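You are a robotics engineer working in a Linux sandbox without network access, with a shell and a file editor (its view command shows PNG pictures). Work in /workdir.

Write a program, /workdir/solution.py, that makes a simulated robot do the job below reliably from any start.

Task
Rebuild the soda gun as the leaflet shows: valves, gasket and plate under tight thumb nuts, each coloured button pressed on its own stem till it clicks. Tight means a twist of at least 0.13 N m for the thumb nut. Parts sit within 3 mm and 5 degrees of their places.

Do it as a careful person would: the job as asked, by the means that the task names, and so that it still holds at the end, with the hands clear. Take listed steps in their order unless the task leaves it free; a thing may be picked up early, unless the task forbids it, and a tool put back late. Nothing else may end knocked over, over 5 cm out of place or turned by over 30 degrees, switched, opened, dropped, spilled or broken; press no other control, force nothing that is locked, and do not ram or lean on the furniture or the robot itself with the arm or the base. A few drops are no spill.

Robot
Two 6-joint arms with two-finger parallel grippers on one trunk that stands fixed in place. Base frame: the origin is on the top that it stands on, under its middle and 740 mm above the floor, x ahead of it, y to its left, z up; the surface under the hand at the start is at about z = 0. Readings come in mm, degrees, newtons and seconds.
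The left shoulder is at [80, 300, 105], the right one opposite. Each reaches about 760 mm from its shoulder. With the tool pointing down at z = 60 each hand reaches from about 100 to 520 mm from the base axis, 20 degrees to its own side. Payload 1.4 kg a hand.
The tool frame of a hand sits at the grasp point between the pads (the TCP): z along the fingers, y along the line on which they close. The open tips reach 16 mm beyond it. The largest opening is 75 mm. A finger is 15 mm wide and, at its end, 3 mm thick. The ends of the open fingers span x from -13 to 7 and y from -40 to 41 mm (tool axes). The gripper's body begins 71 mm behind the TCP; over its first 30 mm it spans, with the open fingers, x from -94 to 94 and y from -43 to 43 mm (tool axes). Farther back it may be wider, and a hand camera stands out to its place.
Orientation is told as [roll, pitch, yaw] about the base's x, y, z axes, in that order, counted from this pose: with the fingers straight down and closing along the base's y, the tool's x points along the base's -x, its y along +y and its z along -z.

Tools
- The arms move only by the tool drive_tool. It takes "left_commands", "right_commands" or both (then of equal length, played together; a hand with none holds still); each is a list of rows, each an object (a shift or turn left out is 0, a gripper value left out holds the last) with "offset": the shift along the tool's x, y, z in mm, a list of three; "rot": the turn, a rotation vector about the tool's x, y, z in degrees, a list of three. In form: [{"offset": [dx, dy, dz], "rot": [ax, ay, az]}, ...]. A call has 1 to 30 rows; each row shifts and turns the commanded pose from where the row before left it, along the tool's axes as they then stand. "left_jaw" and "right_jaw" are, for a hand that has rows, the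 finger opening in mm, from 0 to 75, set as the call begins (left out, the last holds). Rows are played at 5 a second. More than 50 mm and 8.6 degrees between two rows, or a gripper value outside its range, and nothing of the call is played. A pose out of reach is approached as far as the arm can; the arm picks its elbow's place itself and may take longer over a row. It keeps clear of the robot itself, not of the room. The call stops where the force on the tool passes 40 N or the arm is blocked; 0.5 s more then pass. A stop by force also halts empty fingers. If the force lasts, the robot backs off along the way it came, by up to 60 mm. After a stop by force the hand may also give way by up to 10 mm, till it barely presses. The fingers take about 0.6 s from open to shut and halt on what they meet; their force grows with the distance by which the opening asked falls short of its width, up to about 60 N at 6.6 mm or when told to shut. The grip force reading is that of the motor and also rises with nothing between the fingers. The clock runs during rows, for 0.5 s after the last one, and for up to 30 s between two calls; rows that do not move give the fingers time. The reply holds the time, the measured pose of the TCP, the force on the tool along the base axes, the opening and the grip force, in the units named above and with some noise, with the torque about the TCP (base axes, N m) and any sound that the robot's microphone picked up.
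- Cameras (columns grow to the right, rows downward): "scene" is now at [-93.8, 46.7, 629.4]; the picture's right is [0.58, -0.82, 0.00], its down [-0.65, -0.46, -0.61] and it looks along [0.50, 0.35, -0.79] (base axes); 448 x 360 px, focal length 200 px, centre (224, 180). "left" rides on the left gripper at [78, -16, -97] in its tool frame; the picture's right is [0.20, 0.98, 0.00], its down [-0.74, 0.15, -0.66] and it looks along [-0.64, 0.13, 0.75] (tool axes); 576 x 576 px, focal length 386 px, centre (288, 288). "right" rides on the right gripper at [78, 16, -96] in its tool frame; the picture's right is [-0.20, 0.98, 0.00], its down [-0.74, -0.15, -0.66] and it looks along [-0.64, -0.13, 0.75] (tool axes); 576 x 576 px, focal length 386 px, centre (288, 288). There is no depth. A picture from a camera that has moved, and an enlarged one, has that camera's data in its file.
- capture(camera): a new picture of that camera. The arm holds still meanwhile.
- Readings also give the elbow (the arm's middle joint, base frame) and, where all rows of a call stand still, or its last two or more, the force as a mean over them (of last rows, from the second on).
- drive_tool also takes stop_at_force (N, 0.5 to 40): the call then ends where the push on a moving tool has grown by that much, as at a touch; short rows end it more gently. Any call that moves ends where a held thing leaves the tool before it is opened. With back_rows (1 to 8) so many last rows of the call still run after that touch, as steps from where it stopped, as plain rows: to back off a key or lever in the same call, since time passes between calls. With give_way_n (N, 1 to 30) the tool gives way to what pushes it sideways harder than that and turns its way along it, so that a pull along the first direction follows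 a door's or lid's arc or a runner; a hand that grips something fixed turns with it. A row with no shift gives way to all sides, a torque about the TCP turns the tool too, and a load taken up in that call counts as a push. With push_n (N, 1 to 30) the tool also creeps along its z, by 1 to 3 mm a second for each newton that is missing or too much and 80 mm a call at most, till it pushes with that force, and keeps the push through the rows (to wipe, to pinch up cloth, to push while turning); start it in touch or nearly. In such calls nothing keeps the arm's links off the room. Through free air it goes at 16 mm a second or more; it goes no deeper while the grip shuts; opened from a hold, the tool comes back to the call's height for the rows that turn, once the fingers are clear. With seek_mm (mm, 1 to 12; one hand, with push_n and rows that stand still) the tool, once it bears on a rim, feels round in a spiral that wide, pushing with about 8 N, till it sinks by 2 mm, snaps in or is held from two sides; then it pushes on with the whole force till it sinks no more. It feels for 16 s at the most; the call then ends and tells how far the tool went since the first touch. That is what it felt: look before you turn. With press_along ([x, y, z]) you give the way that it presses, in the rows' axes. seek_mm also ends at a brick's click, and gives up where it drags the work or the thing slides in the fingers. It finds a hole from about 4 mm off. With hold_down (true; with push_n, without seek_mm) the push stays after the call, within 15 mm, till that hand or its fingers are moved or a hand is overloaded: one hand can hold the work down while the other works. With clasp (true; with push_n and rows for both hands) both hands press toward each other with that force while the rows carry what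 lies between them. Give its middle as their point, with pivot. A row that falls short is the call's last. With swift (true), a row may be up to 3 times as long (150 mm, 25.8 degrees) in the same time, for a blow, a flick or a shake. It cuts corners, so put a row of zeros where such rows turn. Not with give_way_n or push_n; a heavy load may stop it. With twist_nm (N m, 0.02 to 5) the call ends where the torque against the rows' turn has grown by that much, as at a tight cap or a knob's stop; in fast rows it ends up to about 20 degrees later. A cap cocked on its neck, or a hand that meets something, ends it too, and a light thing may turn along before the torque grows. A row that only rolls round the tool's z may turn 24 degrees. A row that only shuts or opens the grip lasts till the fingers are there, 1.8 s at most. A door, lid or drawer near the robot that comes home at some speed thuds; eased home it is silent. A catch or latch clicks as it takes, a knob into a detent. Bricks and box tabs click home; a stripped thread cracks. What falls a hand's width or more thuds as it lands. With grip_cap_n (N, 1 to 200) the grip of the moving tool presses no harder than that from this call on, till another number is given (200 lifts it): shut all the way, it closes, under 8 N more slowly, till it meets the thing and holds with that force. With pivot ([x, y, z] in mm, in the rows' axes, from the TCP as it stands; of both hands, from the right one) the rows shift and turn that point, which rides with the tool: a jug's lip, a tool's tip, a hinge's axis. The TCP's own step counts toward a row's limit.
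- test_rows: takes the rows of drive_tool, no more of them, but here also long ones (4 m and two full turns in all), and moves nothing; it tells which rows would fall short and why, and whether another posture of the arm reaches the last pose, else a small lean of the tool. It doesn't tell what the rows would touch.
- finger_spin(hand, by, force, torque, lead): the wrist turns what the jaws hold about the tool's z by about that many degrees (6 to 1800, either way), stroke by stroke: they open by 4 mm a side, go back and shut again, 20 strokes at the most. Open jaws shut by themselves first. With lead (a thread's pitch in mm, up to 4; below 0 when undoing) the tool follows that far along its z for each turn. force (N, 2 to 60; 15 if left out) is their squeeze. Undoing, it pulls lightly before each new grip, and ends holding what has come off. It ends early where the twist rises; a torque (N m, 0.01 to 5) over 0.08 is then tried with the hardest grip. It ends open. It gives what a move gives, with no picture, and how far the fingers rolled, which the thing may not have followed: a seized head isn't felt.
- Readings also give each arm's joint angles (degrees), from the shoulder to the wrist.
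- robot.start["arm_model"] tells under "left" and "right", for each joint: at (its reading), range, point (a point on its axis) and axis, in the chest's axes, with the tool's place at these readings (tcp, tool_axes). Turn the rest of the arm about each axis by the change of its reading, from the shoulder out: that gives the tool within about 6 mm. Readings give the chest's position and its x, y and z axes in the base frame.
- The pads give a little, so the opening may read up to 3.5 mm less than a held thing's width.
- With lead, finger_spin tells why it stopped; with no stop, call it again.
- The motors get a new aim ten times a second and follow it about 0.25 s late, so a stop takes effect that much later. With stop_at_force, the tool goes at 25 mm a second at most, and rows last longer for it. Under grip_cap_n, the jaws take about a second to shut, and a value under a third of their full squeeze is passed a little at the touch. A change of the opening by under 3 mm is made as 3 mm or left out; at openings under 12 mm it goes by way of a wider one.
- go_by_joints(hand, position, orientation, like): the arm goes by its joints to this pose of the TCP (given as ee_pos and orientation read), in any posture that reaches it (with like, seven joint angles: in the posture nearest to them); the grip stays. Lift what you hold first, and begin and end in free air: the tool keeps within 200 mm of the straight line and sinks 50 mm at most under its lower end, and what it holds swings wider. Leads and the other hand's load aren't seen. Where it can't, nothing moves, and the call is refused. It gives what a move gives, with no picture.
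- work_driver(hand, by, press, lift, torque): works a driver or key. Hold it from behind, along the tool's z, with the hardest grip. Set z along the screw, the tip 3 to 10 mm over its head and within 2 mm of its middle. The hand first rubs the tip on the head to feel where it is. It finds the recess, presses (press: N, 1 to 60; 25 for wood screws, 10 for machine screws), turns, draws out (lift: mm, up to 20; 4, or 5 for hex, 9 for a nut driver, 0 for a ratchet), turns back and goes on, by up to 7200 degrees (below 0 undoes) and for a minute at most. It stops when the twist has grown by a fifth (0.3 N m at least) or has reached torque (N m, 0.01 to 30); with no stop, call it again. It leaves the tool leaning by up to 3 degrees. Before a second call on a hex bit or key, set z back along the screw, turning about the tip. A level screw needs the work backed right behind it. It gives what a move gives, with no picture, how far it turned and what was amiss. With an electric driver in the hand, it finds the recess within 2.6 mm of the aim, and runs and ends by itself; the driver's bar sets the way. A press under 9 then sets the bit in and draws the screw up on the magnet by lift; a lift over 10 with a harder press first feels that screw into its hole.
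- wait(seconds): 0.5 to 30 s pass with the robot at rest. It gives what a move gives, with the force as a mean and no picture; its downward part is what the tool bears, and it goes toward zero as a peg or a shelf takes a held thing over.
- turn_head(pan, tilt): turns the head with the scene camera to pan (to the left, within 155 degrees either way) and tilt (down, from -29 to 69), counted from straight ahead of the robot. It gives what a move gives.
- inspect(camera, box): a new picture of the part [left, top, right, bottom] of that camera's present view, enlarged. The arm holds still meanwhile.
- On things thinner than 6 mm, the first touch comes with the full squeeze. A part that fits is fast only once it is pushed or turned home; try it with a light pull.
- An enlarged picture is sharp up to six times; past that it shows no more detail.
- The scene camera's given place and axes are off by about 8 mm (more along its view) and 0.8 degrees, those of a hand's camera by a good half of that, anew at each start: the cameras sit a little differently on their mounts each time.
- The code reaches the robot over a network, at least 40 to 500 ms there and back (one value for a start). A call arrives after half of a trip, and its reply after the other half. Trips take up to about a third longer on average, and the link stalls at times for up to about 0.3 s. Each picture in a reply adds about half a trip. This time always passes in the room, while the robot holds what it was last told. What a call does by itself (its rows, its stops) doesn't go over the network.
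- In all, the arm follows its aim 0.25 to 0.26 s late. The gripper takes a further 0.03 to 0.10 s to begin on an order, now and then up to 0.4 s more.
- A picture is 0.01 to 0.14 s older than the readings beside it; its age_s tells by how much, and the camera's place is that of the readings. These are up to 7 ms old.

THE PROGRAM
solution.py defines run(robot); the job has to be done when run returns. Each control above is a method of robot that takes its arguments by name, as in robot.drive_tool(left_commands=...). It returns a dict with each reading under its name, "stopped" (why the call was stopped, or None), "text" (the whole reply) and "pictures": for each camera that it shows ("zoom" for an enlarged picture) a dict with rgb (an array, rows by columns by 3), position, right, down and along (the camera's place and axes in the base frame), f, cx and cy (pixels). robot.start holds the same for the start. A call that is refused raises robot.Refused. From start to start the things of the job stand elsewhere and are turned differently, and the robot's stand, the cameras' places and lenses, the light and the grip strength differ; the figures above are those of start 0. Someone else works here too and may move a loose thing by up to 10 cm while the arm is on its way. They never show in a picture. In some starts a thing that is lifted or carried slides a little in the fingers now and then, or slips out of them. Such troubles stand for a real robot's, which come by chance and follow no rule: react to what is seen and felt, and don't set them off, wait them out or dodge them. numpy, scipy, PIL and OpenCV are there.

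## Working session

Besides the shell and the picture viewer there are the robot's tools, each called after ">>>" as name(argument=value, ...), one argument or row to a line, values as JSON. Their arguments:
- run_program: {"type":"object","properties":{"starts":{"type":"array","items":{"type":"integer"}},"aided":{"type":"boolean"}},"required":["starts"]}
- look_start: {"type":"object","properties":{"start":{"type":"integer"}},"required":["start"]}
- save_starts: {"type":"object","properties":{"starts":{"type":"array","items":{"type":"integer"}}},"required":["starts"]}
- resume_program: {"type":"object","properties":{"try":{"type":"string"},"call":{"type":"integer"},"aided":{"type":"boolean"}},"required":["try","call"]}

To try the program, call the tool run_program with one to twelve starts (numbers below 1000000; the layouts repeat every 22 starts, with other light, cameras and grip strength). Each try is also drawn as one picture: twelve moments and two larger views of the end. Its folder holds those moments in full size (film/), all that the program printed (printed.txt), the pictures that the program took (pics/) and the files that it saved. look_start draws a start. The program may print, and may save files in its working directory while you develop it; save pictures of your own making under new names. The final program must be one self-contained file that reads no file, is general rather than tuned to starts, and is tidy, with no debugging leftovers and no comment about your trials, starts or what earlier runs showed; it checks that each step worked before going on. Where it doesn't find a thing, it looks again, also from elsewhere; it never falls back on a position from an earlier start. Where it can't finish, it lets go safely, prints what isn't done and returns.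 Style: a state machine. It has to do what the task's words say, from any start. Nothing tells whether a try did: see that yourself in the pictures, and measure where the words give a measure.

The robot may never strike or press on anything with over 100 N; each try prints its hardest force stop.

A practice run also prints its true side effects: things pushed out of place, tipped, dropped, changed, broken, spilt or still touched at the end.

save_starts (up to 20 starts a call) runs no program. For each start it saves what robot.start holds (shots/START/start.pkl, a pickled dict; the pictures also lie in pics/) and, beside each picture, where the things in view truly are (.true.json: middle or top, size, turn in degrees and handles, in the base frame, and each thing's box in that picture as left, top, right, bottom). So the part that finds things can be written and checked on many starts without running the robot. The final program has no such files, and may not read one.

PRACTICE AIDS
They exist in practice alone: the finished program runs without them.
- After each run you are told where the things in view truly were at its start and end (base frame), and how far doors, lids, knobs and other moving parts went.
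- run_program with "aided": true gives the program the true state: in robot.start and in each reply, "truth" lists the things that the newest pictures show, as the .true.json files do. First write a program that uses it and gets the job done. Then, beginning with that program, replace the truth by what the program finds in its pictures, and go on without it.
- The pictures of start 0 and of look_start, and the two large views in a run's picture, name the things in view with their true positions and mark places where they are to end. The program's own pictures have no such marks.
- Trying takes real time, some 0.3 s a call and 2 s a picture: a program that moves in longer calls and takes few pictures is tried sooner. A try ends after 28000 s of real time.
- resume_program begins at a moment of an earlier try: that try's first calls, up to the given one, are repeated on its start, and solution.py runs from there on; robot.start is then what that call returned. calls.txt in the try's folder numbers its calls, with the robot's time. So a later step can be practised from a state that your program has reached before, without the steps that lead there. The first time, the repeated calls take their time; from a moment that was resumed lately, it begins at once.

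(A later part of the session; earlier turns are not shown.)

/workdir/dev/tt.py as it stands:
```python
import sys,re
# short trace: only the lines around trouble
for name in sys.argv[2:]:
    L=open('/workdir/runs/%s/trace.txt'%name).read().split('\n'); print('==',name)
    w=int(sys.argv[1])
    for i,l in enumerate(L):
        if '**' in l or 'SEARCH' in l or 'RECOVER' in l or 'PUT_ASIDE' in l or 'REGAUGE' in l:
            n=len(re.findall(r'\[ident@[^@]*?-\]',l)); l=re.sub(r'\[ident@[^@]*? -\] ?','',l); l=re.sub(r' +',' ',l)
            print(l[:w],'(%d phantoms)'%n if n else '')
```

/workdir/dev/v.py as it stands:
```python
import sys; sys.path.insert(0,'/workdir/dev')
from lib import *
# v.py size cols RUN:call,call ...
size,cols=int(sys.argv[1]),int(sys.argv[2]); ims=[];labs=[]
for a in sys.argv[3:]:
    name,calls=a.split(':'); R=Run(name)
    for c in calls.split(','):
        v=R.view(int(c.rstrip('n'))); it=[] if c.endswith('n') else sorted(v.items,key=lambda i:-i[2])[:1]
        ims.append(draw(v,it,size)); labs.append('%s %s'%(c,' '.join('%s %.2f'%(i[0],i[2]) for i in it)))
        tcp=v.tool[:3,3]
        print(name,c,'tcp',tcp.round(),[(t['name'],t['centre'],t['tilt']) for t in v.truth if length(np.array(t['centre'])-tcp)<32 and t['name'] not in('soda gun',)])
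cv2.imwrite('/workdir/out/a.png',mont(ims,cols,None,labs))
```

>>> run_program(
  starts=[61,83,54,76,41,40,35,34,37,38,24,50],
  aided=true,
)

```text
start 61: the program ran to its end; ended at 2070 s after 799 calls; force stops 0; side effects: none; picture: runs/033_start61/film.png
truly, at the start (base frame, mm): valve spool middle [365.0, 360.0, 19.0], turned 93.0 degrees; valve spool middle [372.0, 230.0, 5.0], turned 91.0 degrees; gun gasket middle [416.0, 330.0, 13.0], turned -89.0 degrees; button plate middle [419.0, 134.0, 14.0], turned -86.0 degrees; thumb nut middle [105.0, 136.0, 10.0], turned -153.0 degrees; snuffer lid middle [425.0, -245.0, 35.0], turned -90.0 degrees; gasket rest middle [416.0, 330.0, 6.0], turned -89.0 degrees; bar torch middle [348.0, -389.0, 54.0], turned -30.0 degrees; serving slate middle [310.0, -225.0, 9.0], turned -90.0 degrees; soda gun leaflet middle [579.0, 280.0, 133.0], turned -90.0 degrees; smoker leaflet middle [579.0, -225.0, 133.0], turned -90.0 degrees; plate rest middle [419.0, 134.0, 6.0], turned -86.0 degrees; smoke top middle [425.0, -105.0, 18.0], turned -90.0 degrees; brass chimney middle [205.0, -255.0, 14.0], turned -90.0 degrees; valve holder middle [337.0, 498.0, 9.0], turned -94.0 degrees; rim seal middle [205.0, -155.0, 6.0], turned -90.0 degrees
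truly, at the end (base frame, mm): valve spool middle [325.0, 294.0, 65.0], turned 17.0 degrees; valve spool middle [325.0, 266.0, 65.0], turned 80.0 degrees; valve spool middle [295.0, 266.0, 65.0], turned -166.0 degrees; valve spool middle [325.0, 238.0, 65.0], turned 94.0 degrees; gun gasket middle [416.0, 330.0, 13.0], turned -89.0 degrees; button plate middle [419.0, 134.0, 14.0], turned -86.0 degrees; thumb nut middle [105.0, 136.0, 10.0], turned -153.0 degrees; brown button middle [201.0, 210.0, 7.0], turned 20.0 degrees; red button middle [192.0, 81.0, 7.0], turned 143.0 degrees; blue button middle [230.0, 147.0, 7.0], turned 15.0 degrees; purple button middle [150.0, 84.0, 7.0], turned 83.0 degrees; snuffer lid middle [425.0, -245.0, 35.0], turned -90.0 degrees; bar torch middle [348.0, -389.0, 54.0], turned -30.0 degrees; serving slate middle [310.0, -225.0, 9.0], turned -90.0 degrees; smoker leaflet middle [579.0, -225.0, 133.0], turned -90.0 degrees; smoke top middle [425.0, -105.0, 18.0], turned -90.0 degrees
Setback: the valve is not where it was.
No valve is to be found.
Not done: valve, gasket, plate, thumb nut, thumb nut, white button, yellow button, green button, brown button, purple button, orange button, blue button, red button.
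calls 799 real 3302 cpu 1274

start 83: the program ran to its end; ended at 1889 s after 910 calls; force stops 0; side effects: none; picture: runs/033_start83/film.png
truly, at the start (base frame, mm): valve spool middle [365.0, 360.0, 19.0], turned 93.0 degrees; valve spool middle [372.0, 230.0, 5.0], turned 91.0 degrees; gun gasket middle [416.0, 330.0, 13.0], turned -89.0 degrees; button plate middle [419.0, 134.0, 14.0], turned -86.0 degrees; thumb nut middle [105.0, 136.0, 10.0], turned -153.0 degrees; red button middle [192.0, 81.0, 7.0], turned 143.0 degrees; snuffer lid middle [425.0, -245.0, 35.0], turned -90.0 degrees; gasket rest middle [416.0, 330.0, 6.0], turned -89.0 degrees; bar torch middle [348.0, -389.0, 54.0], turned -30.0 degrees; serving slate middle [310.0, -225.0, 9.0], turned -90.0 degrees; soda gun leaflet middle [579.0, 280.0, 133.0], turned -90.0 degrees; smoker leaflet middle [579.0, -225.0, 133.0], turned -90.0 degrees; plate rest middle [419.0, 134.0, 6.0], turned -86.0 degrees; smoke top middle [425.0, -105.0, 18.0], turned -90.0 degrees; brass chimney middle [205.0, -255.0, 14.0], turned -90.0 degrees; valve holder middle [337.0, 498.0, 9.0], turned -94.0 degrees
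truly, at the end (base frame, mm): valve spool middle [325.0, 322.0, 65.0], turned 113.0 degrees; gun gasket middle [309.0, 280.0, 67.0], turned 90.0 degrees; button plate middle [310.0, 279.0, 70.0], turned -90.0 degrees; thumb nut middle [310.0, 356.0, 82.0], turned -70.0 degrees; thumb nut middle [310.0, 204.0, 82.0], turned 94.0 degrees; brown button middle [325.0, 322.0, 83.0], turned 84.0 degrees; green button middle [325.0, 294.0, 83.0], turned -112.0 degrees; red button middle [295.0, 322.0, 83.0], turned 163.0 degrees; blue button middle [295.0, 294.0, 83.0], turned 70.0 degrees; orange button middle [295.0, 266.0, 83.0], turned 41.0 degrees; snuffer lid middle [425.0, -245.0, 35.0], turned -90.0 degrees; bar torch middle [348.0, -389.0, 54.0], turned -30.0 degrees; serving slate middle [310.0, -225.0, 9.0], turned -90.0 degrees; smoker leaflet middle [579.0, -225.0, 133.0], turned -90.0 degrees; smoke top middle [425.0, -105.0, 18.0], turned -90.0 degrees; brass chimney middle [205.0, -255.0, 14.0], turned -90.0 degrees
Setback: a part has slipped out of the hand.
The soda gun is rebuilt.
calls 910 real 2416 cpu 228

start 54: the program ran to its end; ended at 1971 s after 886 calls; force stops 0; side effects: none; picture: runs/033_start54/film.png
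truly, at the start (base frame, mm): valve spool middle [409.0, 394.0, 19.0], turned 139.0 degrees; valve spool middle [415.0, 254.0, 19.0], turned -117.0 degrees; valve spool middle [519.0, 494.0, 19.0], turned 147.0 degrees; gun gasket middle [475.0, 340.0, 13.0], turned -90.0 degrees; button plate middle [464.0, 132.0, 14.0], turned -94.0 degrees; white button middle [404.0, 431.0, 7.0], turned -121.0 degrees; bar torch middle [398.0, -389.0, 54.0], turned -30.0 degrees; snuffer lid middle [475.0, -245.0, 35.0], turned -90.0 degrees; serving slate middle [360.0, -225.0, 9.0], turned -90.0 degrees; gasket rest middle [475.0, 340.0, 6.0], turned -90.0 degrees; brass chimney middle [255.0, -255.0, 14.0], turned -90.0 degrees; plate rest middle [464.0, 132.0, 6.0], turned -94.0 degrees; valve holder middle [370.0, 495.0, 9.0], turned -90.0 degrees; soda gun leaflet middle [621.0, 240.0, 133.0], turned -91.0 degrees; rim seal middle [255.0, -155.0, 6.0], turned -90.0 degrees; smoke top middle [475.0, -105.0, 18.0], turned -90.0 degrees
truly, at the end (base frame, mm): valve spool middle [375.0, 322.0, 65.0], turned 33.0 degrees; gun gasket middle [360.0, 280.0, 67.0], turned 90.0 degrees; button plate middle [359.0, 279.0, 70.0], turned -90.0 degrees; thumb nut middle [360.0, 356.0, 82.0], turned 118.0 degrees; brown button middle [375.0, 322.0, 83.0], turned -154.0 degrees; green button middle [375.0, 294.0, 83.0], turned 69.0 degrees; red button middle [345.0, 322.0, 83.0], turned 41.0 degrees; blue button middle [345.0, 294.0, 83.0], turned -67.0 degrees; bar torch middle [398.0, -389.0, 54.0], turned -30.0 degrees; snuffer lid middle [475.0, -245.0, 35.0], turned -90.0 degrees; serving slate middle [360.0, -225.0, 9.0], turned -90.0 degrees; brass chimney middle [255.0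, -255.0, 14.0], turned -90.0 degrees; rim seal middle [255.0, -155.0, 6.0], turned -90.0 degrees; smoke top middle [475.0, -105.0, 18.0], turned -90.0 degrees; smoker leaflet middle [629.0, -225.0, 133.0], turned -90.0 degrees; ice block middle [380.0, -45.0, 22.0], turned -78.0 degrees
Setback: the valve has not gone in.
The soda gun is rebuilt.
calls 886 real 2477 cpu 274

start 76: the program ran to its end; ended at 1662 s after 850 calls; force stops 0; side effects: none; picture: runs/033_start76/film.png
truly, at the start (base frame, mm): valve spool middle [409.0, 394.0, 19.0], turned 139.0 degrees; valve spool middle [415.0, 254.0, 19.0], turned -117.0 degrees; valve spool middle [519.0, 494.0, 19.0], turned 147.0 degrees; gun gasket middle [475.0, 340.0, 13.0], turned -90.0 degrees; button plate middle [464.0, 132.0, 14.0], turned -94.0 degrees; white button middle [404.0, 431.0, 7.0], turned -121.0 degrees; bar torch middle [398.0, -389.0, 54.0], turned -30.0 degrees; snuffer lid middle [475.0, -245.0, 35.0], turned -90.0 degrees; serving slate middle [360.0, -225.0, 9.0], turned -90.0 degrees; gasket rest middle [475.0, 340.0, 6.0], turned -90.0 degrees; brass chimney middle [255.0, -255.0, 14.0], turned -90.0 degrees; plate rest middle [464.0, 132.0, 6.0], turned -94.0 degrees; valve holder middle [370.0, 495.0, 9.0], turned -90.0 degrees; soda gun leaflet middle [621.0, 240.0, 133.0], turned -91.0 degrees; rim seal middle [255.0, -155.0, 6.0], turned -90.0 degrees; smoke top middle [475.0, -105.0, 18.0], turned -90.0 degrees
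truly, at the end (base frame, mm): gun gasket middle [360.0, 279.0, 67.0], turned 90.0 degrees; button plate middle [360.0, 279.0, 70.0], turned -90.0 degrees; thumb nut middle [360.0, 356.0, 82.0], turned 96.0 degrees; brown button middle [375.0, 322.0, 83.0], turned -154.0 degrees; green button middle [375.0, 294.0, 83.0], turned 68.0 degrees; red button middle [345.0, 322.0, 83.0], turned 40.0 degrees; blue button middle [345.0, 294.0, 83.0], turned -66.0 degrees; bar torch middle [398.0, -389.0, 54.0], turned -30.0 degrees; snuffer lid middle [475.0, -245.0, 35.0], turned -90.0 degrees; serving slate middle [360.0, -225.0, 9.0], turned -90.0 degrees; brass chimney middle [255.0, -255.0, 14.0], turned -90.0 degrees; rim seal middle [255.0, -155.0, 6.0], turned -90.0 degrees; smoke top middle [475.0, -105.0, 18.0], turned -90.0 degrees; smoker leaflet middle [629.0, -225.0, 133.0], turned -90.0 degrees; gasket rest middle [475.0, 340.0, 6.0], turned -90.0 degrees; ice block middle [380.0, -45.0, 22.0], turned -78.0 degrees
The soda gun is rebuilt.
calls 850 real 2254 cpu 262

start 41: the program ran to its end; ended at 1455 s after 779 calls; force stops 0; side effects: none; picture: runs/033_start41/film.png
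truly, at the start (base frame, mm): valve spool middle [159.0, 561.0, 19.0], turned 85.0 degrees; valve spool middle [203.0, 563.0, 19.0], turned -118.0 degrees; valve spool middle [291.0, 605.0, 19.0], turned 148.0 degrees; valve spool middle [288.0, 575.0, 19.0], turned 54.0 degrees; valve spool middle [340.0, 564.0, 19.0], turned -90.0 degrees; gun gasket middle [432.0, 342.0, 13.0], turned -90.0 degrees; button plate middle [428.0, 88.0, 14.0], turned -88.0 degrees; snuffer lid middle [425.0, -245.0, 35.0], turned -90.0 degrees; bar torch middle [348.0, -389.0, 54.0], turned -30.0 degrees; serving slate middle [310.0, -225.0, 9.0], turned -90.0 degrees; smoker leaflet middle [579.0, -225.0, 133.0], turned -90.0 degrees; valve holder middle [320.0, 495.0, 9.0], turned -90.0 degrees; smoke top middle [425.0, -105.0, 18.0], turned -90.0 degrees; brass chimney middle [205.0, -255.0, 14.0], turned -90.0 degrees; rim seal middle [205.0, -155.0, 6.0], turned -90.0 degrees; ice block middle [330.0, -45.0, 22.0], turned -78.0 degrees
truly, at the end (base frame, mm): valve spool middle [325.0, 322.0, 65.0], turned 140.0 degrees; gun gasket middle [311.0, 281.0, 67.0], turned 90.0 degrees; button plate middle [309.0, 281.0, 70.0], turned -90.0 degrees; thumb nut middle [310.0, 356.0, 82.0], turned 59.0 degrees; brown button middle [325.0, 322.0, 83.0], turned -160.0 degrees; green button middle [325.0, 294.0, 83.0], turned -81.0 degrees; red button middle [295.0, 322.0, 83.0], turned -69.0 degrees; blue button middle [295.0, 294.0, 83.0], turned -5.0 degrees; snuffer lid middle [425.0, -245.0, 35.0], turned -90.0 degrees; bar torch middle [348.0, -389.0, 54.0], turned -30.0 degrees; serving slate middle [310.0, -225.0, 9.0], turned -90.0 degrees; smoker leaflet middle [579.0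, -225.0, 133.0], turned -90.0 degrees; smoke top middle [425.0, -105.0, 18.0], turned -90.0 degrees; brass chimney middle [205.0, -255.0, 14.0], turned -90.0 degrees; gasket rest middle [433.0, 342.0, 6.0], turned -90.0 degrees; valve holder middle [320.0, 495.0, 9.0], turned -90.0 degrees
Setback: the valve has not gone in.
The soda gun is rebuilt.
calls 779 real 1894 cpu 52

start 40: the program ran to its end; ended at 1316 s after 780 calls; force stops 0; side effects: none; picture: runs/033_start40/film.png
truly, at the start (base frame, mm): valve spool middle [414.0, 301.0, 19.0], turned -98.0 degrees; valve spool middle [411.0, 425.0, 19.0], turned -174.0 degrees; gun gasket middle [475.0, 340.0, 13.0], turned -90.0 degrees; button plate middle [458.0, 125.0, 14.0], turned -103.0 degrees; thumb nut middle [178.0, 107.0, 10.0], turned 105.0 degrees; thumb nut middle [117.0, 66.0, 10.0], turned 68.0 degrees; bar torch middle [398.0, -389.0, 54.0], turned -30.0 degrees; gasket rest middle [475.0, 340.0, 6.0], turned -90.0 degrees; snuffer lid middle [475.0, -245.0, 35.0], turned -90.0 degrees; serving slate middle [360.0, -225.0, 9.0], turned -90.0 degrees; brass chimney middle [255.0, -255.0, 14.0], turned -90.0 degrees; plate rest middle [458.0, 125.0, 6.0], turned -103.0 degrees; soda gun leaflet middle [624.0, 275.0, 133.0], turned -92.0 degrees; valve holder middle [370.0, 495.0, 9.0], turned -90.0 degrees; smoke top middle [475.0, -105.0, 18.0], turned -90.0 degrees; rim seal middle [255.0, -155.0, 6.0], turned -90.0 degrees
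truly, at the end (base frame, mm): gun gasket middle [360.0, 280.0, 67.0], turned 90.0 degrees; button plate middle [360.0, 280.0, 70.0], turned -90.0 degrees; thumb nut middle [360.0, 356.0, 82.0], turned 139.0 degrees; thumb nut middle [360.0, 204.0, 82.0], turned 91.0 degrees; brown button middle [375.0, 322.0, 83.0], turned -56.0 degrees; green button middle [375.0, 294.0, 83.0], turned 144.0 degrees; red button middle [345.0, 322.0, 83.0], turned -87.0 degrees; blue button middle [345.0, 294.0, 83.0], turned 159.0 degrees; bar torch middle [398.0, -389.0, 54.0], turned -30.0 degrees; snuffer lid middle [475.0, -245.0, 35.0], turned -90.0 degrees; serving slate middle [360.0, -225.0, 9.0], turned -90.0 degrees; brass chimney middle [255.0, -255.0, 14.0], turned -90.0 degrees; smoke top middle [475.0, -105.0, 18.0], turned -90.0 degrees; rim seal middle [255.0, -155.0, 6.0], turned -90.0 degrees; smoker leaflet middle [629.0, -225.0, 133.0], turned -90.0 degrees; gasket rest middle [475.0, 340.0, 6.0], turned -90.0 degrees
The soda gun is rebuilt.
calls 780 real 1768 cpu 47

start 35: the program ran to its end; ended at 1335 s after 774 calls; force stops 0; side effects: none; picture: runs/033_start35/film.png
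truly, at the start (base frame, mm): valve spool middle [481.0, 483.0, 19.0], turned -73.0 degrees; gun gasket middle [470.0, 319.0, 13.0], turned -90.0 degrees; button plate middle [463.0, 85.0, 14.0], turned -89.0 degrees; thumb nut middle [234.0, 305.0, 10.0], turned -153.0 degrees; white button middle [176.0, 218.0, 7.0], turned -62.0 degrees; bar torch middle [398.0, -389.0, 54.0], turned -30.0 degrees; snuffer lid middle [475.0, -245.0, 35.0], turned -90.0 degrees; gasket rest middle [470.0, 319.0, 6.0], turned -90.0 degrees; serving slate middle [360.0, -225.0, 9.0], turned -90.0 degrees; brass chimney middle [255.0, -255.0, 14.0], turned -90.0 degrees; soda gun leaflet middle [616.0, 364.0, 133.0], turned -90.0 degrees; valve holder middle [370.0, 495.0, 9.0], turned -90.0 degrees; smoke top middle [475.0, -105.0, 18.0], turned -90.0 degrees; rim seal middle [255.0, -155.0, 6.0], turned -90.0 degrees; smoker leaflet middle [629.0, -225.0, 133.0], turned -90.0 degrees; plate rest middle [463.0, 85.0, 6.0], turned -89.0 degrees
truly, at the end (base frame, mm): valve spool middle [375.0, 322.0, 65.0], turned -122.0 degrees; gun gasket middle [360.0, 281.0, 67.0], turned 90.0 degrees; button plate middle [359.0, 280.0, 70.0], turned -90.0 degrees; thumb nut middle [360.0, 204.0, 82.0], turned 13.0 degrees; thumb nut middle [360.0, 356.0, 82.0], turned -135.0 degrees; brown button middle [375.0, 322.0, 83.0], turned 54.0 degrees; green button middle [375.0, 294.0, 83.0], turned 64.0 degrees; red button middle [345.0, 322.0, 83.0], turned 30.0 degrees; blue button middle [345.0, 294.0, 83.0], turned 123.0 degrees; bar torch middle [398.0, -389.0, 54.0], turned -30.0 degrees; snuffer lid middle [475.0, -245.0, 35.0], turned -90.0 degrees; serving slate middle [360.0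, -225.0, 9.0], turned -90.0 degrees; brass chimney middle [255.0, -255.0, 14.0], turned -90.0 degrees; smoke top middle [475.0, -105.0, 18.0], turned -90.0 degrees; rim seal middle [255.0, -155.0, 6.0], turned -90.0 degrees; smoker leaflet middle [629.0, -225.0, 133.0], turned -90.0 degrees
Setback: the thumb nut calls for another grasp.
The soda gun is rebuilt.
calls 774 real 1950 cpu 102

start 34: the program ran to its end; ended at 1311 s after 767 calls; force stops 0; side effects: none; picture: runs/033_start34/film.png
truly, at the start (base frame, mm): valve spool middle [423.0, 421.0, 19.0], turned 27.0 degrees; gun gasket middle [475.0, 340.0, 13.0], turned -90.0 degrees; button plate middle [475.0, 130.0, 14.0], turned -90.0 degrees; thumb nut middle [281.0, 160.0, 10.0], turned -139.0 degrees; thumb nut middle [414.0, 138.0, 10.0], turned 164.0 degrees; green button middle [416.0, 261.0, 7.0], turned 119.0 degrees; bar torch middle [398.0, -389.0, 54.0], turned -30.0 degrees; snuffer lid middle [475.0, -245.0, 35.0], turned -90.0 degrees; serving slate middle [360.0, -225.0, 9.0], turned -90.0 degrees; gasket rest middle [475.0, 340.0, 6.0], turned -90.0 degrees; brass chimney middle [255.0, -255.0, 14.0], turned -90.0 degrees; plate rest middle [475.0, 130.0, 6.0], turned -90.0 degrees; valve holder middle [370.0, 495.0, 9.0], turned -90.0 degrees; soda gun leaflet middle [631.0, 274.0, 133.0], turned -90.0 degrees; rim seal middle [255.0, -155.0, 6.0], turned -90.0 degrees; smoke top middle [475.0, -105.0, 18.0], turned -90.0 degrees
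truly, at the end (base frame, mm): gun gasket middle [359.0, 279.0, 67.0], turned 90.0 degrees; button plate middle [360.0, 281.0, 70.0], turned -90.0 degrees; thumb nut middle [360.0, 356.0, 82.0], turned -98.0 degrees; thumb nut middle [360.0, 204.0, 82.0], turned 117.0 degrees; brown button middle [375.0, 322.0, 83.0], turned -86.0 degrees; red button middle [345.0, 322.0, 83.0], turned 36.0 degrees; blue button middle [345.0, 294.0, 83.0], turned -102.0 degrees; bar torch middle [398.0, -389.0, 54.0], turned -30.0 degrees; snuffer lid middle [475.0, -245.0, 35.0], turned -90.0 degrees; serving slate middle [360.0, -225.0, 9.0], turned -90.0 degrees; brass chimney middle [255.0, -255.0, 14.0], turned -90.0 degrees; rim seal middle [255.0, -155.0, 6.0], turned -90.0 degrees; smoke top middle [475.0, -105.0, 18.0], turned -90.0 degrees; smoker leaflet middle [629.0, -225.0, 133.0], turned -90.0 degrees; valve holder middle [370.0, 495.0, 9.0], turned -90.0 degrees; ice block middle [380.0, -45.0, 22.0], turned -78.0 degrees
The soda gun is rebuilt.
calls 767 real 1767 cpu 64

start 37: the program ran to its end; ended at 1374 s after 782 calls; force stops 0; side effects: none; picture: runs/033_start37/film.png
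truly, at the start (base frame, mm): valve spool middle [171.0, 554.0, 19.0], turned -58.0 degrees; valve spool middle [380.0, 611.0, 19.0], turned 58.0 degrees; gun gasket middle [482.0, 336.0, 13.0], turned -91.0 degrees; button plate middle [482.0, 82.0, 14.0], turned -92.0 degrees; thumb nut middle [172.0, 137.0, 10.0], turned 100.0 degrees; thumb nut middle [279.0, 292.0, 10.0], turned 28.0 degrees; white button middle [297.0, 603.0, 7.0], turned -73.0 degrees; orange button middle [410.0, 571.0, 7.0], turned -98.0 degrees; bar torch middle [398.0, -389.0, 54.0], turned -30.0 degrees; snuffer lid middle [475.0, -245.0, 35.0], turned -90.0 degrees; serving slate middle [360.0, -225.0, 9.0], turned -90.0 degrees; brass chimney middle [255.0, -255.0, 14.0], turned -90.0 degrees; rim seal middle [255.0, -155.0, 6.0], turned -90.0 degrees; smoke top middle [475.0, -105.0, 18.0], turned -90.0 degrees; smoker leaflet middle [629.0, -225.0, 133.0], turned -90.0 degrees; valve holder middle [370.0, 495.0, 9.0], turned -90.0 degrees
truly, at the end (base frame, mm): gun gasket middle [359.0, 280.0, 67.0], turned 90.0 degrees; button plate middle [359.0, 281.0, 70.0], turned 90.0 degrees; thumb nut middle [360.0, 204.0, 82.0], turned 83.0 degrees; thumb nut middle [360.0, 356.0, 82.0], turned 94.0 degrees; brown button middle [375.0, 322.0, 83.0], turned 70.0 degrees; green button middle [375.0, 294.0, 83.0], turned 159.0 degrees; white button middle [375.0, 238.0, 83.0], turned -135.0 degrees; red button middle [345.0, 322.0, 83.0], turned 125.0 degrees; blue button middle [345.0, 294.0, 83.0], turned 3.0 degrees; bar torch middle [398.0, -389.0, 54.0], turned -30.0 degrees; snuffer lid middle [475.0, -245.0, 35.0], turned -90.0 degrees; serving slate middle [360.0, -225.0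, 9.0], turned -90.0 degrees; brass chimney middle [255.0, -255.0, 14.0], turned -90.0 degrees; rim seal middle [255.0, -155.0, 6.0], turned -90.0 degrees; smoke top middle [475.0, -105.0, 18.0], turned -90.0 degrees; smoker leaflet middle [629.0, -225.0, 133.0], turned -90.0 degrees
Setback: the valve has not gone in.
The soda gun is rebuilt.
calls 782 real 1831 cpu 51

start 38: the program ran to its end; ended at 1397 s after 783 calls; force stops 0; side effects: none; picture: runs/033_start38/film.png
truly, at the start (base frame, mm): valve spool middle [353.0, 645.0, 19.0], turned 154.0 degrees; gun gasket middle [452.0, 347.0, 13.0], turned -86.0 degrees; button plate middle [479.0, 136.0, 14.0], turned -85.0 degrees; thumb nut middle [174.0, 274.0, 10.0], turned -31.0 degrees; thumb nut middle [226.0, 126.0, 10.0], turned 70.0 degrees; green button middle [515.0, 535.0, 7.0], turned -171.0 degrees; white button middle [431.0, 604.0, 7.0], turned 66.0 degrees; bar torch middle [398.0, -389.0, 54.0], turned -30.0 degrees; snuffer lid middle [475.0, -245.0, 35.0], turned -90.0 degrees; serving slate middle [360.0, -225.0, 9.0], turned -90.0 degrees; brass chimney middle [255.0, -255.0, 14.0], turned -90.0 degrees; rim seal middle [255.0, -155.0, 6.0], turned -90.0 degrees; smoke top middle [475.0, -105.0, 18.0], turned -90.0 degrees; smoker leaflet middle [629.0, -225.0, 133.0], turned -90.0 degrees; valve holder middle [370.0, 495.0, 9.0], turned -90.0 degrees; ice block middle [380.0, -45.0, 22.0], turned -78.0 degrees
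truly, at the end (base frame, mm): gun gasket middle [359.0, 281.0, 67.0], turned 90.0 degrees; button plate middle [360.0, 280.0, 70.0], turned -90.0 degrees; thumb nut middle [360.0, 356.0, 82.0], turned -85.0 degrees; thumb nut middle [360.0, 204.0, 82.0], turned 47.0 degrees; brown button middle [375.0, 322.0, 83.0], turned 120.0 degrees; green button middle [375.0, 294.0, 83.0], turned 160.0 degrees; red button middle [345.0, 322.0, 83.0], turned -163.0 degrees; blue button middle [345.0, 294.0, 83.0], turned -61.0 degrees; bar torch middle [398.0, -389.0, 54.0], turned -30.0 degrees; snuffer lid middle [475.0, -245.0, 35.0], turned -90.0 degrees; serving slate middle [360.0, -225.0, 9.0], turned -90.0 degrees; brass chimney middle [255.0, -255.0, 14.0], turned -90.0 degrees; rim seal middle [255.0, -155.0, 6.0], turned -90.0 degrees; smoke top middle [475.0, -105.0, 18.0], turned -90.0 degrees; smoker leaflet middle [629.0, -225.0, 133.0], turned -90.0 degrees; gasket rest middle [452.0, 347.0, 6.0], turned -86.0 degrees
Setback: the blue button has not gone in.
The soda gun is rebuilt.
calls 783 real 1839 cpu 54

start 24: the program ran to its end; ended at 1453 s after 750 calls; force stops 0; side effects: none; picture: runs/033_start24/film.png
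truly, at the start (base frame, mm): valve spool middle [425.0, 409.0, 19.0], turned 112.0 degrees; valve spool middle [502.0, 499.0, 19.0], turned 169.0 degrees; gun gasket middle [480.0, 310.0, 13.0], turned -89.0 degrees; button plate middle [477.0, 89.0, 14.0], turned -83.0 degrees; thumb nut middle [119.0, 55.0, 10.0], turned 78.0 degrees; bar torch middle [398.0, -389.0, 54.0], turned -30.0 degrees; snuffer lid middle [475.0, -245.0, 35.0], turned -90.0 degrees; serving slate middle [360.0, -225.0, 9.0], turned -90.0 degrees; gasket rest middle [480.0, 310.0, 6.0], turned -89.0 degrees; brass chimney middle [255.0, -255.0, 14.0], turned -90.0 degrees; valve holder middle [370.0, 495.0, 9.0], turned -90.0 degrees; soda gun leaflet middle [629.0, 280.0, 133.0], turned -90.0 degrees; rim seal middle [255.0, -155.0, 6.0], turned -90.0 degrees; smoke top middle [475.0, -105.0, 18.0], turned -90.0 degrees; smoker leaflet middle [629.0, -225.0, 133.0], turned -90.0 degrees; plate rest middle [477.0, 89.0, 6.0], turned -83.0 degrees
truly, at the end (base frame, mm): valve spool middle [375.0, 322.0, 65.0], turned -138.0 degrees; gun gasket middle [360.0, 281.0, 67.0], turned -90.0 degrees; button plate middle [360.0, 281.0, 70.0], turned -89.0 degrees; thumb nut middle [360.0, 204.0, 82.0], turned 88.0 degrees; thumb nut middle [360.0, 356.0, 82.0], turned 41.0 degrees; brown button middle [375.0, 322.0, 83.0], turned 39.0 degrees; green button middle [375.0, 294.0, 83.0], turned 114.0 degrees; red button middle [345.0, 322.0, 83.0], turned -53.0 degrees; blue button middle [345.0, 294.0, 83.0], turned -27.0 degrees; bar torch middle [398.0, -389.0, 54.0], turned -30.0 degrees; snuffer lid middle [475.0, -245.0, 35.0], turned -90.0 degrees; serving slate middle [360.0,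 -225.0, 9.0], turned -90.0 degrees; brass chimney middle [255.0, -255.0, 14.0], turned -90.0 degrees; rim seal middle [255.0, -155.0, 6.0], turned -90.0 degrees; smoke top middle [475.0, -105.0, 18.0], turned -90.0 degrees; smoker leaflet middle [629.0, -225.0, 133.0], turned -90.0 degrees
The soda gun is rebuilt.
calls 750 real 1932 cpu 66

start 50: the program ran to its end; ended at 1632 s after 781 calls; force stops 0; side effects: none; picture: runs/033_start50/film.png
truly, at the start (base frame, mm): valve spool middle [373.0, 571.0, 19.0], turned -86.0 degrees; valve spool middle [354.0, 463.0, 24.0], turned -59.0 degrees; valve spool middle [286.0, 587.0, 19.0], turned 50.0 degrees; valve spool middle [572.0, 529.0, 19.0], turned 101.0 degrees; valve spool middle [443.0, 601.0, 19.0], turned 9.0 degrees; gun gasket middle [490.0, 286.0, 13.0], turned -90.0 degrees; button plate middle [487.0, 91.0, 14.0], turned -91.0 degrees; bar torch middle [398.0, -389.0, 54.0], turned -30.0 degrees; snuffer lid middle [475.0, -245.0, 35.0], turned -90.0 degrees; serving slate middle [360.0, -225.0, 9.0], turned -90.0 degrees; brass chimney middle [255.0, -255.0, 14.0], turned -90.0 degrees; smoke top middle [475.0, -105.0, 18.0], turned -90.0 degrees; rim seal middle [255.0, -155.0, 6.0], turned -90.0 degrees; smoker leaflet middle [629.0, -225.0, 133.0], turned -90.0 degrees; valve holder middle [375.0, 483.0, 9.0], turned -91.0 degrees; ice block middle [380.0, -45.0, 22.0], turned -78.0 degrees
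truly, at the end (base frame, mm): valve spool middle [345.0, 238.0, 65.0], turned -100.0 degrees; valve spool middle [375.0, 322.0, 65.0], turned -129.0 degrees; gun gasket middle [360.0, 280.0, 67.0], turned -90.0 degrees; button plate middle [359.0, 280.0, 70.0], turned 90.0 degrees; thumb nut middle [360.0, 204.0, 82.0], turned -151.0 degrees; thumb nut middle [360.0, 356.0, 82.0], turned -76.0 degrees; brown button middle [375.0, 322.0, 83.0], turned -141.0 degrees; green button middle [375.0, 294.0, 83.0], turned -73.0 degrees; white button middle [375.0, 238.0, 83.0], turned 97.0 degrees; red button middle [345.0, 322.0, 83.0], turned 31.0 degrees; blue button middle [345.0, 294.0, 83.0], turned -31.0 degrees; purple button middle [345.0, 238.0, 83.0], turned 9.0 degrees; bar torch middle [398.0, -389.0, 54.0], turned -30.0 degrees; snuffer lid middle [475.0, -245.0, 35.0], turned -90.0 degrees; serving slate middle [360.0, -225.0, 9.0], turned -90.0 degrees; brass chimney middle [255.0, -255.0, 14.0], turned -90.0 degrees
Setback: the green button has not gone in.
The soda gun is rebuilt.
calls 781 real 2056 cpu 78
```

```bash
cd /workdir; python3 dev/tt.py 900 033_start61 033_start83 033_start54 033_start76 | cut -c1-1000; sed -n 1,3p runs/033_start61/trace.txt | cut -c1-1800
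```

```text
== 033_start61
 CHOOSE:273 SEARCH:273 [ident@276 [372. 230. 5.] 0.90->0.92 valve t90 0.91] 
 CHOOSE:276 APPROACH:276 [grasp y13 p-4 r0 a19 o19] AIM:278 [confirm@280 0.62 NONE at [371.8 230.5 4.8]] ** the valve is not where it was 
 RECOVER:280 [ident@330 [342. 545. 18.] 0.73->1.08 orange button t0 1.08] [ident@380 [266. 92. 18.] 0.80->1.12 yellow button t0 1.12] [ident@427 [213. 232. 18.] 0.77->1.07 brown button t0 1.07] [ident@428 [ 96. 138. 5.] 0.74->1.06 thumb nut t0 1.06] [ident@430 [238. 175. 18.] 0.66->1.09 blue button t0 1.09] [ident@431 [193. 204. 5.] 0.64->1.07 brown button t0 1.07] [ident@432 [122. 160. 18.] 0.52->1.06 thumb nut t0 1.06] [ident@433 [230. 156. 18.] 0.52->1.08 blue button t0 1.08] [ident@439 [178. 438. 18.] 0.72->1.05 green button t0 1.05] [ident@443 [159. 470. 5.] 0.55->1.05 green button t0 1.05] [ident@445 [226. 512. 18.] 0.49->1.03 white button t0 1.03] [ident@459 [351. 553. 18.] 0.88->1.09 orange button t0 1.09] [ident@461 [360. 568. 18.] 0.67->1.08 orange button t0 1.08] [ident@486 [269. 100. 18.] 0.71->1.11 yellow button t0 1.11] [ident@487 [292. 68. 5.] 0.61->1.11 yellow button t0 1 (293 phantoms)
 CHOOSE:798 SEARCH:798 FINISH:798 
== 033_start83
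 CHOOSE:272 SEARCH:272 [ident@302 [372. 231. 5.] 1.08->1.03 valve t90 1.03] (20 phantoms)
 CHOOSE:302 APPROACH:302 [grasp y13 p0 r12 a19 o19] AIM:304 [confirm@306 0.88 [372. 231. 5.] [0.5 0.2 0. ] t90] TAKE:306 CARRY:312 PUT_ASIDE:312 [down [-105.8 361.6 -40.4] od 5 F[-0.6, 0.2, 5.2]] SEARCH:321 [ident@332 [202. 546. 18.] 0.97->1.01 white button t0 1.01] [ident@338 [169. 597. 5.] 0.61->1.03 valve t90 1.03] (11 phantoms)
 CHOOSE:338 APPROACH:338 [grasp y-64 p-44 r0 a0 o19] AIM:340 [confirm@342 1.13 [170. 598. 5.] [1.2 2. 0.3] t90] TAKE:342 CARRY:347 GAUGE:350 [gauge@351 0.40 NONE] REGAUGE:351 [gauge@355 0.40 NONE] PUT_ASIDE:355 [down [-95.2 157.8 -48.8] od 2 F[0.2, 0.3, 0.6]] SEARCH:364 [ident@367 [198. 395. 18.] 0.96->1.33 valve t0 1.33] 
 CHOOSE:393 APPROACH:393 [grasp y85 p0 r0 a0 o69] AIM:395 [confirm@397 1.41 [418. 330. 14.] [ 1.2 -0.3 0.3] t0] TAKE:397 [!403 stopped in row 7 (left hand): the held thing left the tool; the commanded pose is now the measured one] ** a part has slipped out of the hand 
 RECOVER:403 
 CHOOSE:406 SEARCH:406 [ident@409 [413. 331. 13.] 1.00->1.41 gasket t1 1.41] 
== 033_start54
 CHOOSE:268 SEARCH:268 [ident@288 [303. 102. 18.] 0.67->1.07 red button t0 1.07] [ident@295 [299. 374. 5.] 0.64->1.01 thumb nut t0 1.01] [ident@296 [398. 441. 5.] 0.64->1.05 white button t0 1.05] [ident@310 [404. 430. 18.] 0.80->1.03 white button t0 1.03] [ident@311 [308. 159. 18.] 0.67->1.07 purple button t0 1.07] [ident@337 [396. 427. 18.] 0.83->1.06 white button t0 1.06] [ident@349 [132. 103. 18.] 0.65->1.07 brown button t0 1.07] [ident@352 [212. 203. 18.] 0.83->1.10 green button t0 1.10] [ident@353 [218. 196. 18.] 0.78->1.10 green button t0 1.10] [ident@355 [298. 365. 5.] 0.61->1.09 thumb nut t0 1.09] [ident@362 [110. 404. 5.] 0.58->1.00 valve t90 0.83] (46 phantoms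)
 CHOOSE:362 APPROACH:362 [grasp y-19 p32 r0 a0 o19] AIM:365 [confirm@367 0.93 [115. 402. 5.] [0.8 0.5 0.1] t90] TAKE:367 CARRY:371 GAUGE:373 [gauge@374 1.01 [ 0.2 -0.2 -1.6] lean 57.8->59.8] INSERT:374 [rim@375 1.13 [-0.4 -0.2 -0.2]] ** the valve has not gone in 
 RECOVER:380 [down [ 5. -2. 18.5] od 12 F[-2.2, 0.5, 4.7]] CARRY:382 GAUGE:384 [gauge@385 1.04 [ 1.3 0.1 -3.4] lean 59.8->65.2] INSERT:385 [rim@386 1.13 [ 0. 0.6 -0. ]] [down [ 2.5 -0.5 -1.2] od 10 F[-7.6, 1.9, 8.0]] CHECK:396 [seated@397 1.04 [-2.8 0.2 -0.4] t0.2] 
== 033_start76
 CHOOSE:253 SEARCH:253 [ident@266 [302. 102. 18.] 0.70->1.07 red button t0 1.07] [ident@271 [300. 375. 5.] 0.68->1.01 thumb nut t0 1.01] [ident@284 [308. 160. 18.] 0.67->1.04 purple button t0 1.04] [ident@354 [113. 403. 5.] 0.84->1.10 valve t90 1.05] (50 phantoms)
  SURVEY:0 
  gasket [417. 331.  13.] 1.00; plate [417. 134.  14.] 1.00; valve [362. 517.  24.] 0.78; valve [200. 410.  18.] 0.97; valve [200. 373.  18.] 1.00; valve [247. 290.  18.] 1.04; orange button [363. 571.   7.] 1.00 col -3/24; valve [232. 399.  18.] 0.99; valve [366. 361.  18.] 0.99; yellow button [282.  76.   7.] 0.99 col -2/22; thumb nut [340. 143.  10.] 0.94; red button [190.  84.   7.] 0.97 col -3/28; purple button [148.  88.   7.] 0.94 col -3/40; blue button [228. 150.   7.] 0.96 col -3/30; brown button [199. 213.   7.] 0.97 col -2/14; thumb nut [104. 141.  10.] 0.91; green button [163. 460.   7.] 0.92 col -1/48; white button [215. 541.   7.] 1.01 col 2/18; valve [181. 538.  18.] 0.99 shifts [array([ 0.6, -0.1, -0.4]), array([0.8, 0.4, 0. ])] gun [309.4 281.6]
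  CHOOSE:83 APPROACH:83 [grasp y-90 p0 r0 a0 o19] AIM:86 [confirm@88 1.31 [248. 290.  18.] [ 1.  -0.4 -0. ] t0] TAKE:88 CARRY:92 GAUGE:94 [gauge@95 0.89 [ 0.1 -0.3 -0.3] lean -0.3->0.2] INSERT:95 [rim@96 1.07 [1.4 0.5 0.1]] [down [ 1.9  0.5 -0.5] od 10 F[2.4, 0.2, 7.5]] CHECK:106 [seated@107 1.40 [0.8 0.5 0.7] t0.5]
```

```bash
cd /workdir; OMP_NUM_THREADS=1 python3 dev/v.py 500 3 033_start61:276,279n,280,280n 033_start83:351,355; grep -o "ident@[0-9]* \[3[67][0-9]\. 2[23][0-9]\.[^]]*\][^]]*\]" runs/033_start61/trace.txt | head -40
```

```text
033_start61 276 tcp [326. 320. 138.] []
033_start61 279n tcp [367. 227.  67.] []
033_start61 280 tcp [367. 227.  67.] []
033_start61 280n tcp [367. 227.  67.] []
033_start83 351 tcp [288. 227. 121.] [('valve spool', [294.0, 235.0, 106.0], 3)]
033_start83 355 tcp [200. 405.  67.] [('valve spool', [200.0, 388.0, 52.0], 1)]
ident@276 [372. 230.   5.] 0.90->0.92 valve t90 0.91]
ident@407 [371. 231.   5.] 0.77->0.90 -]
ident@607 [372. 230.   5.] 0.76->0.92 -]
```

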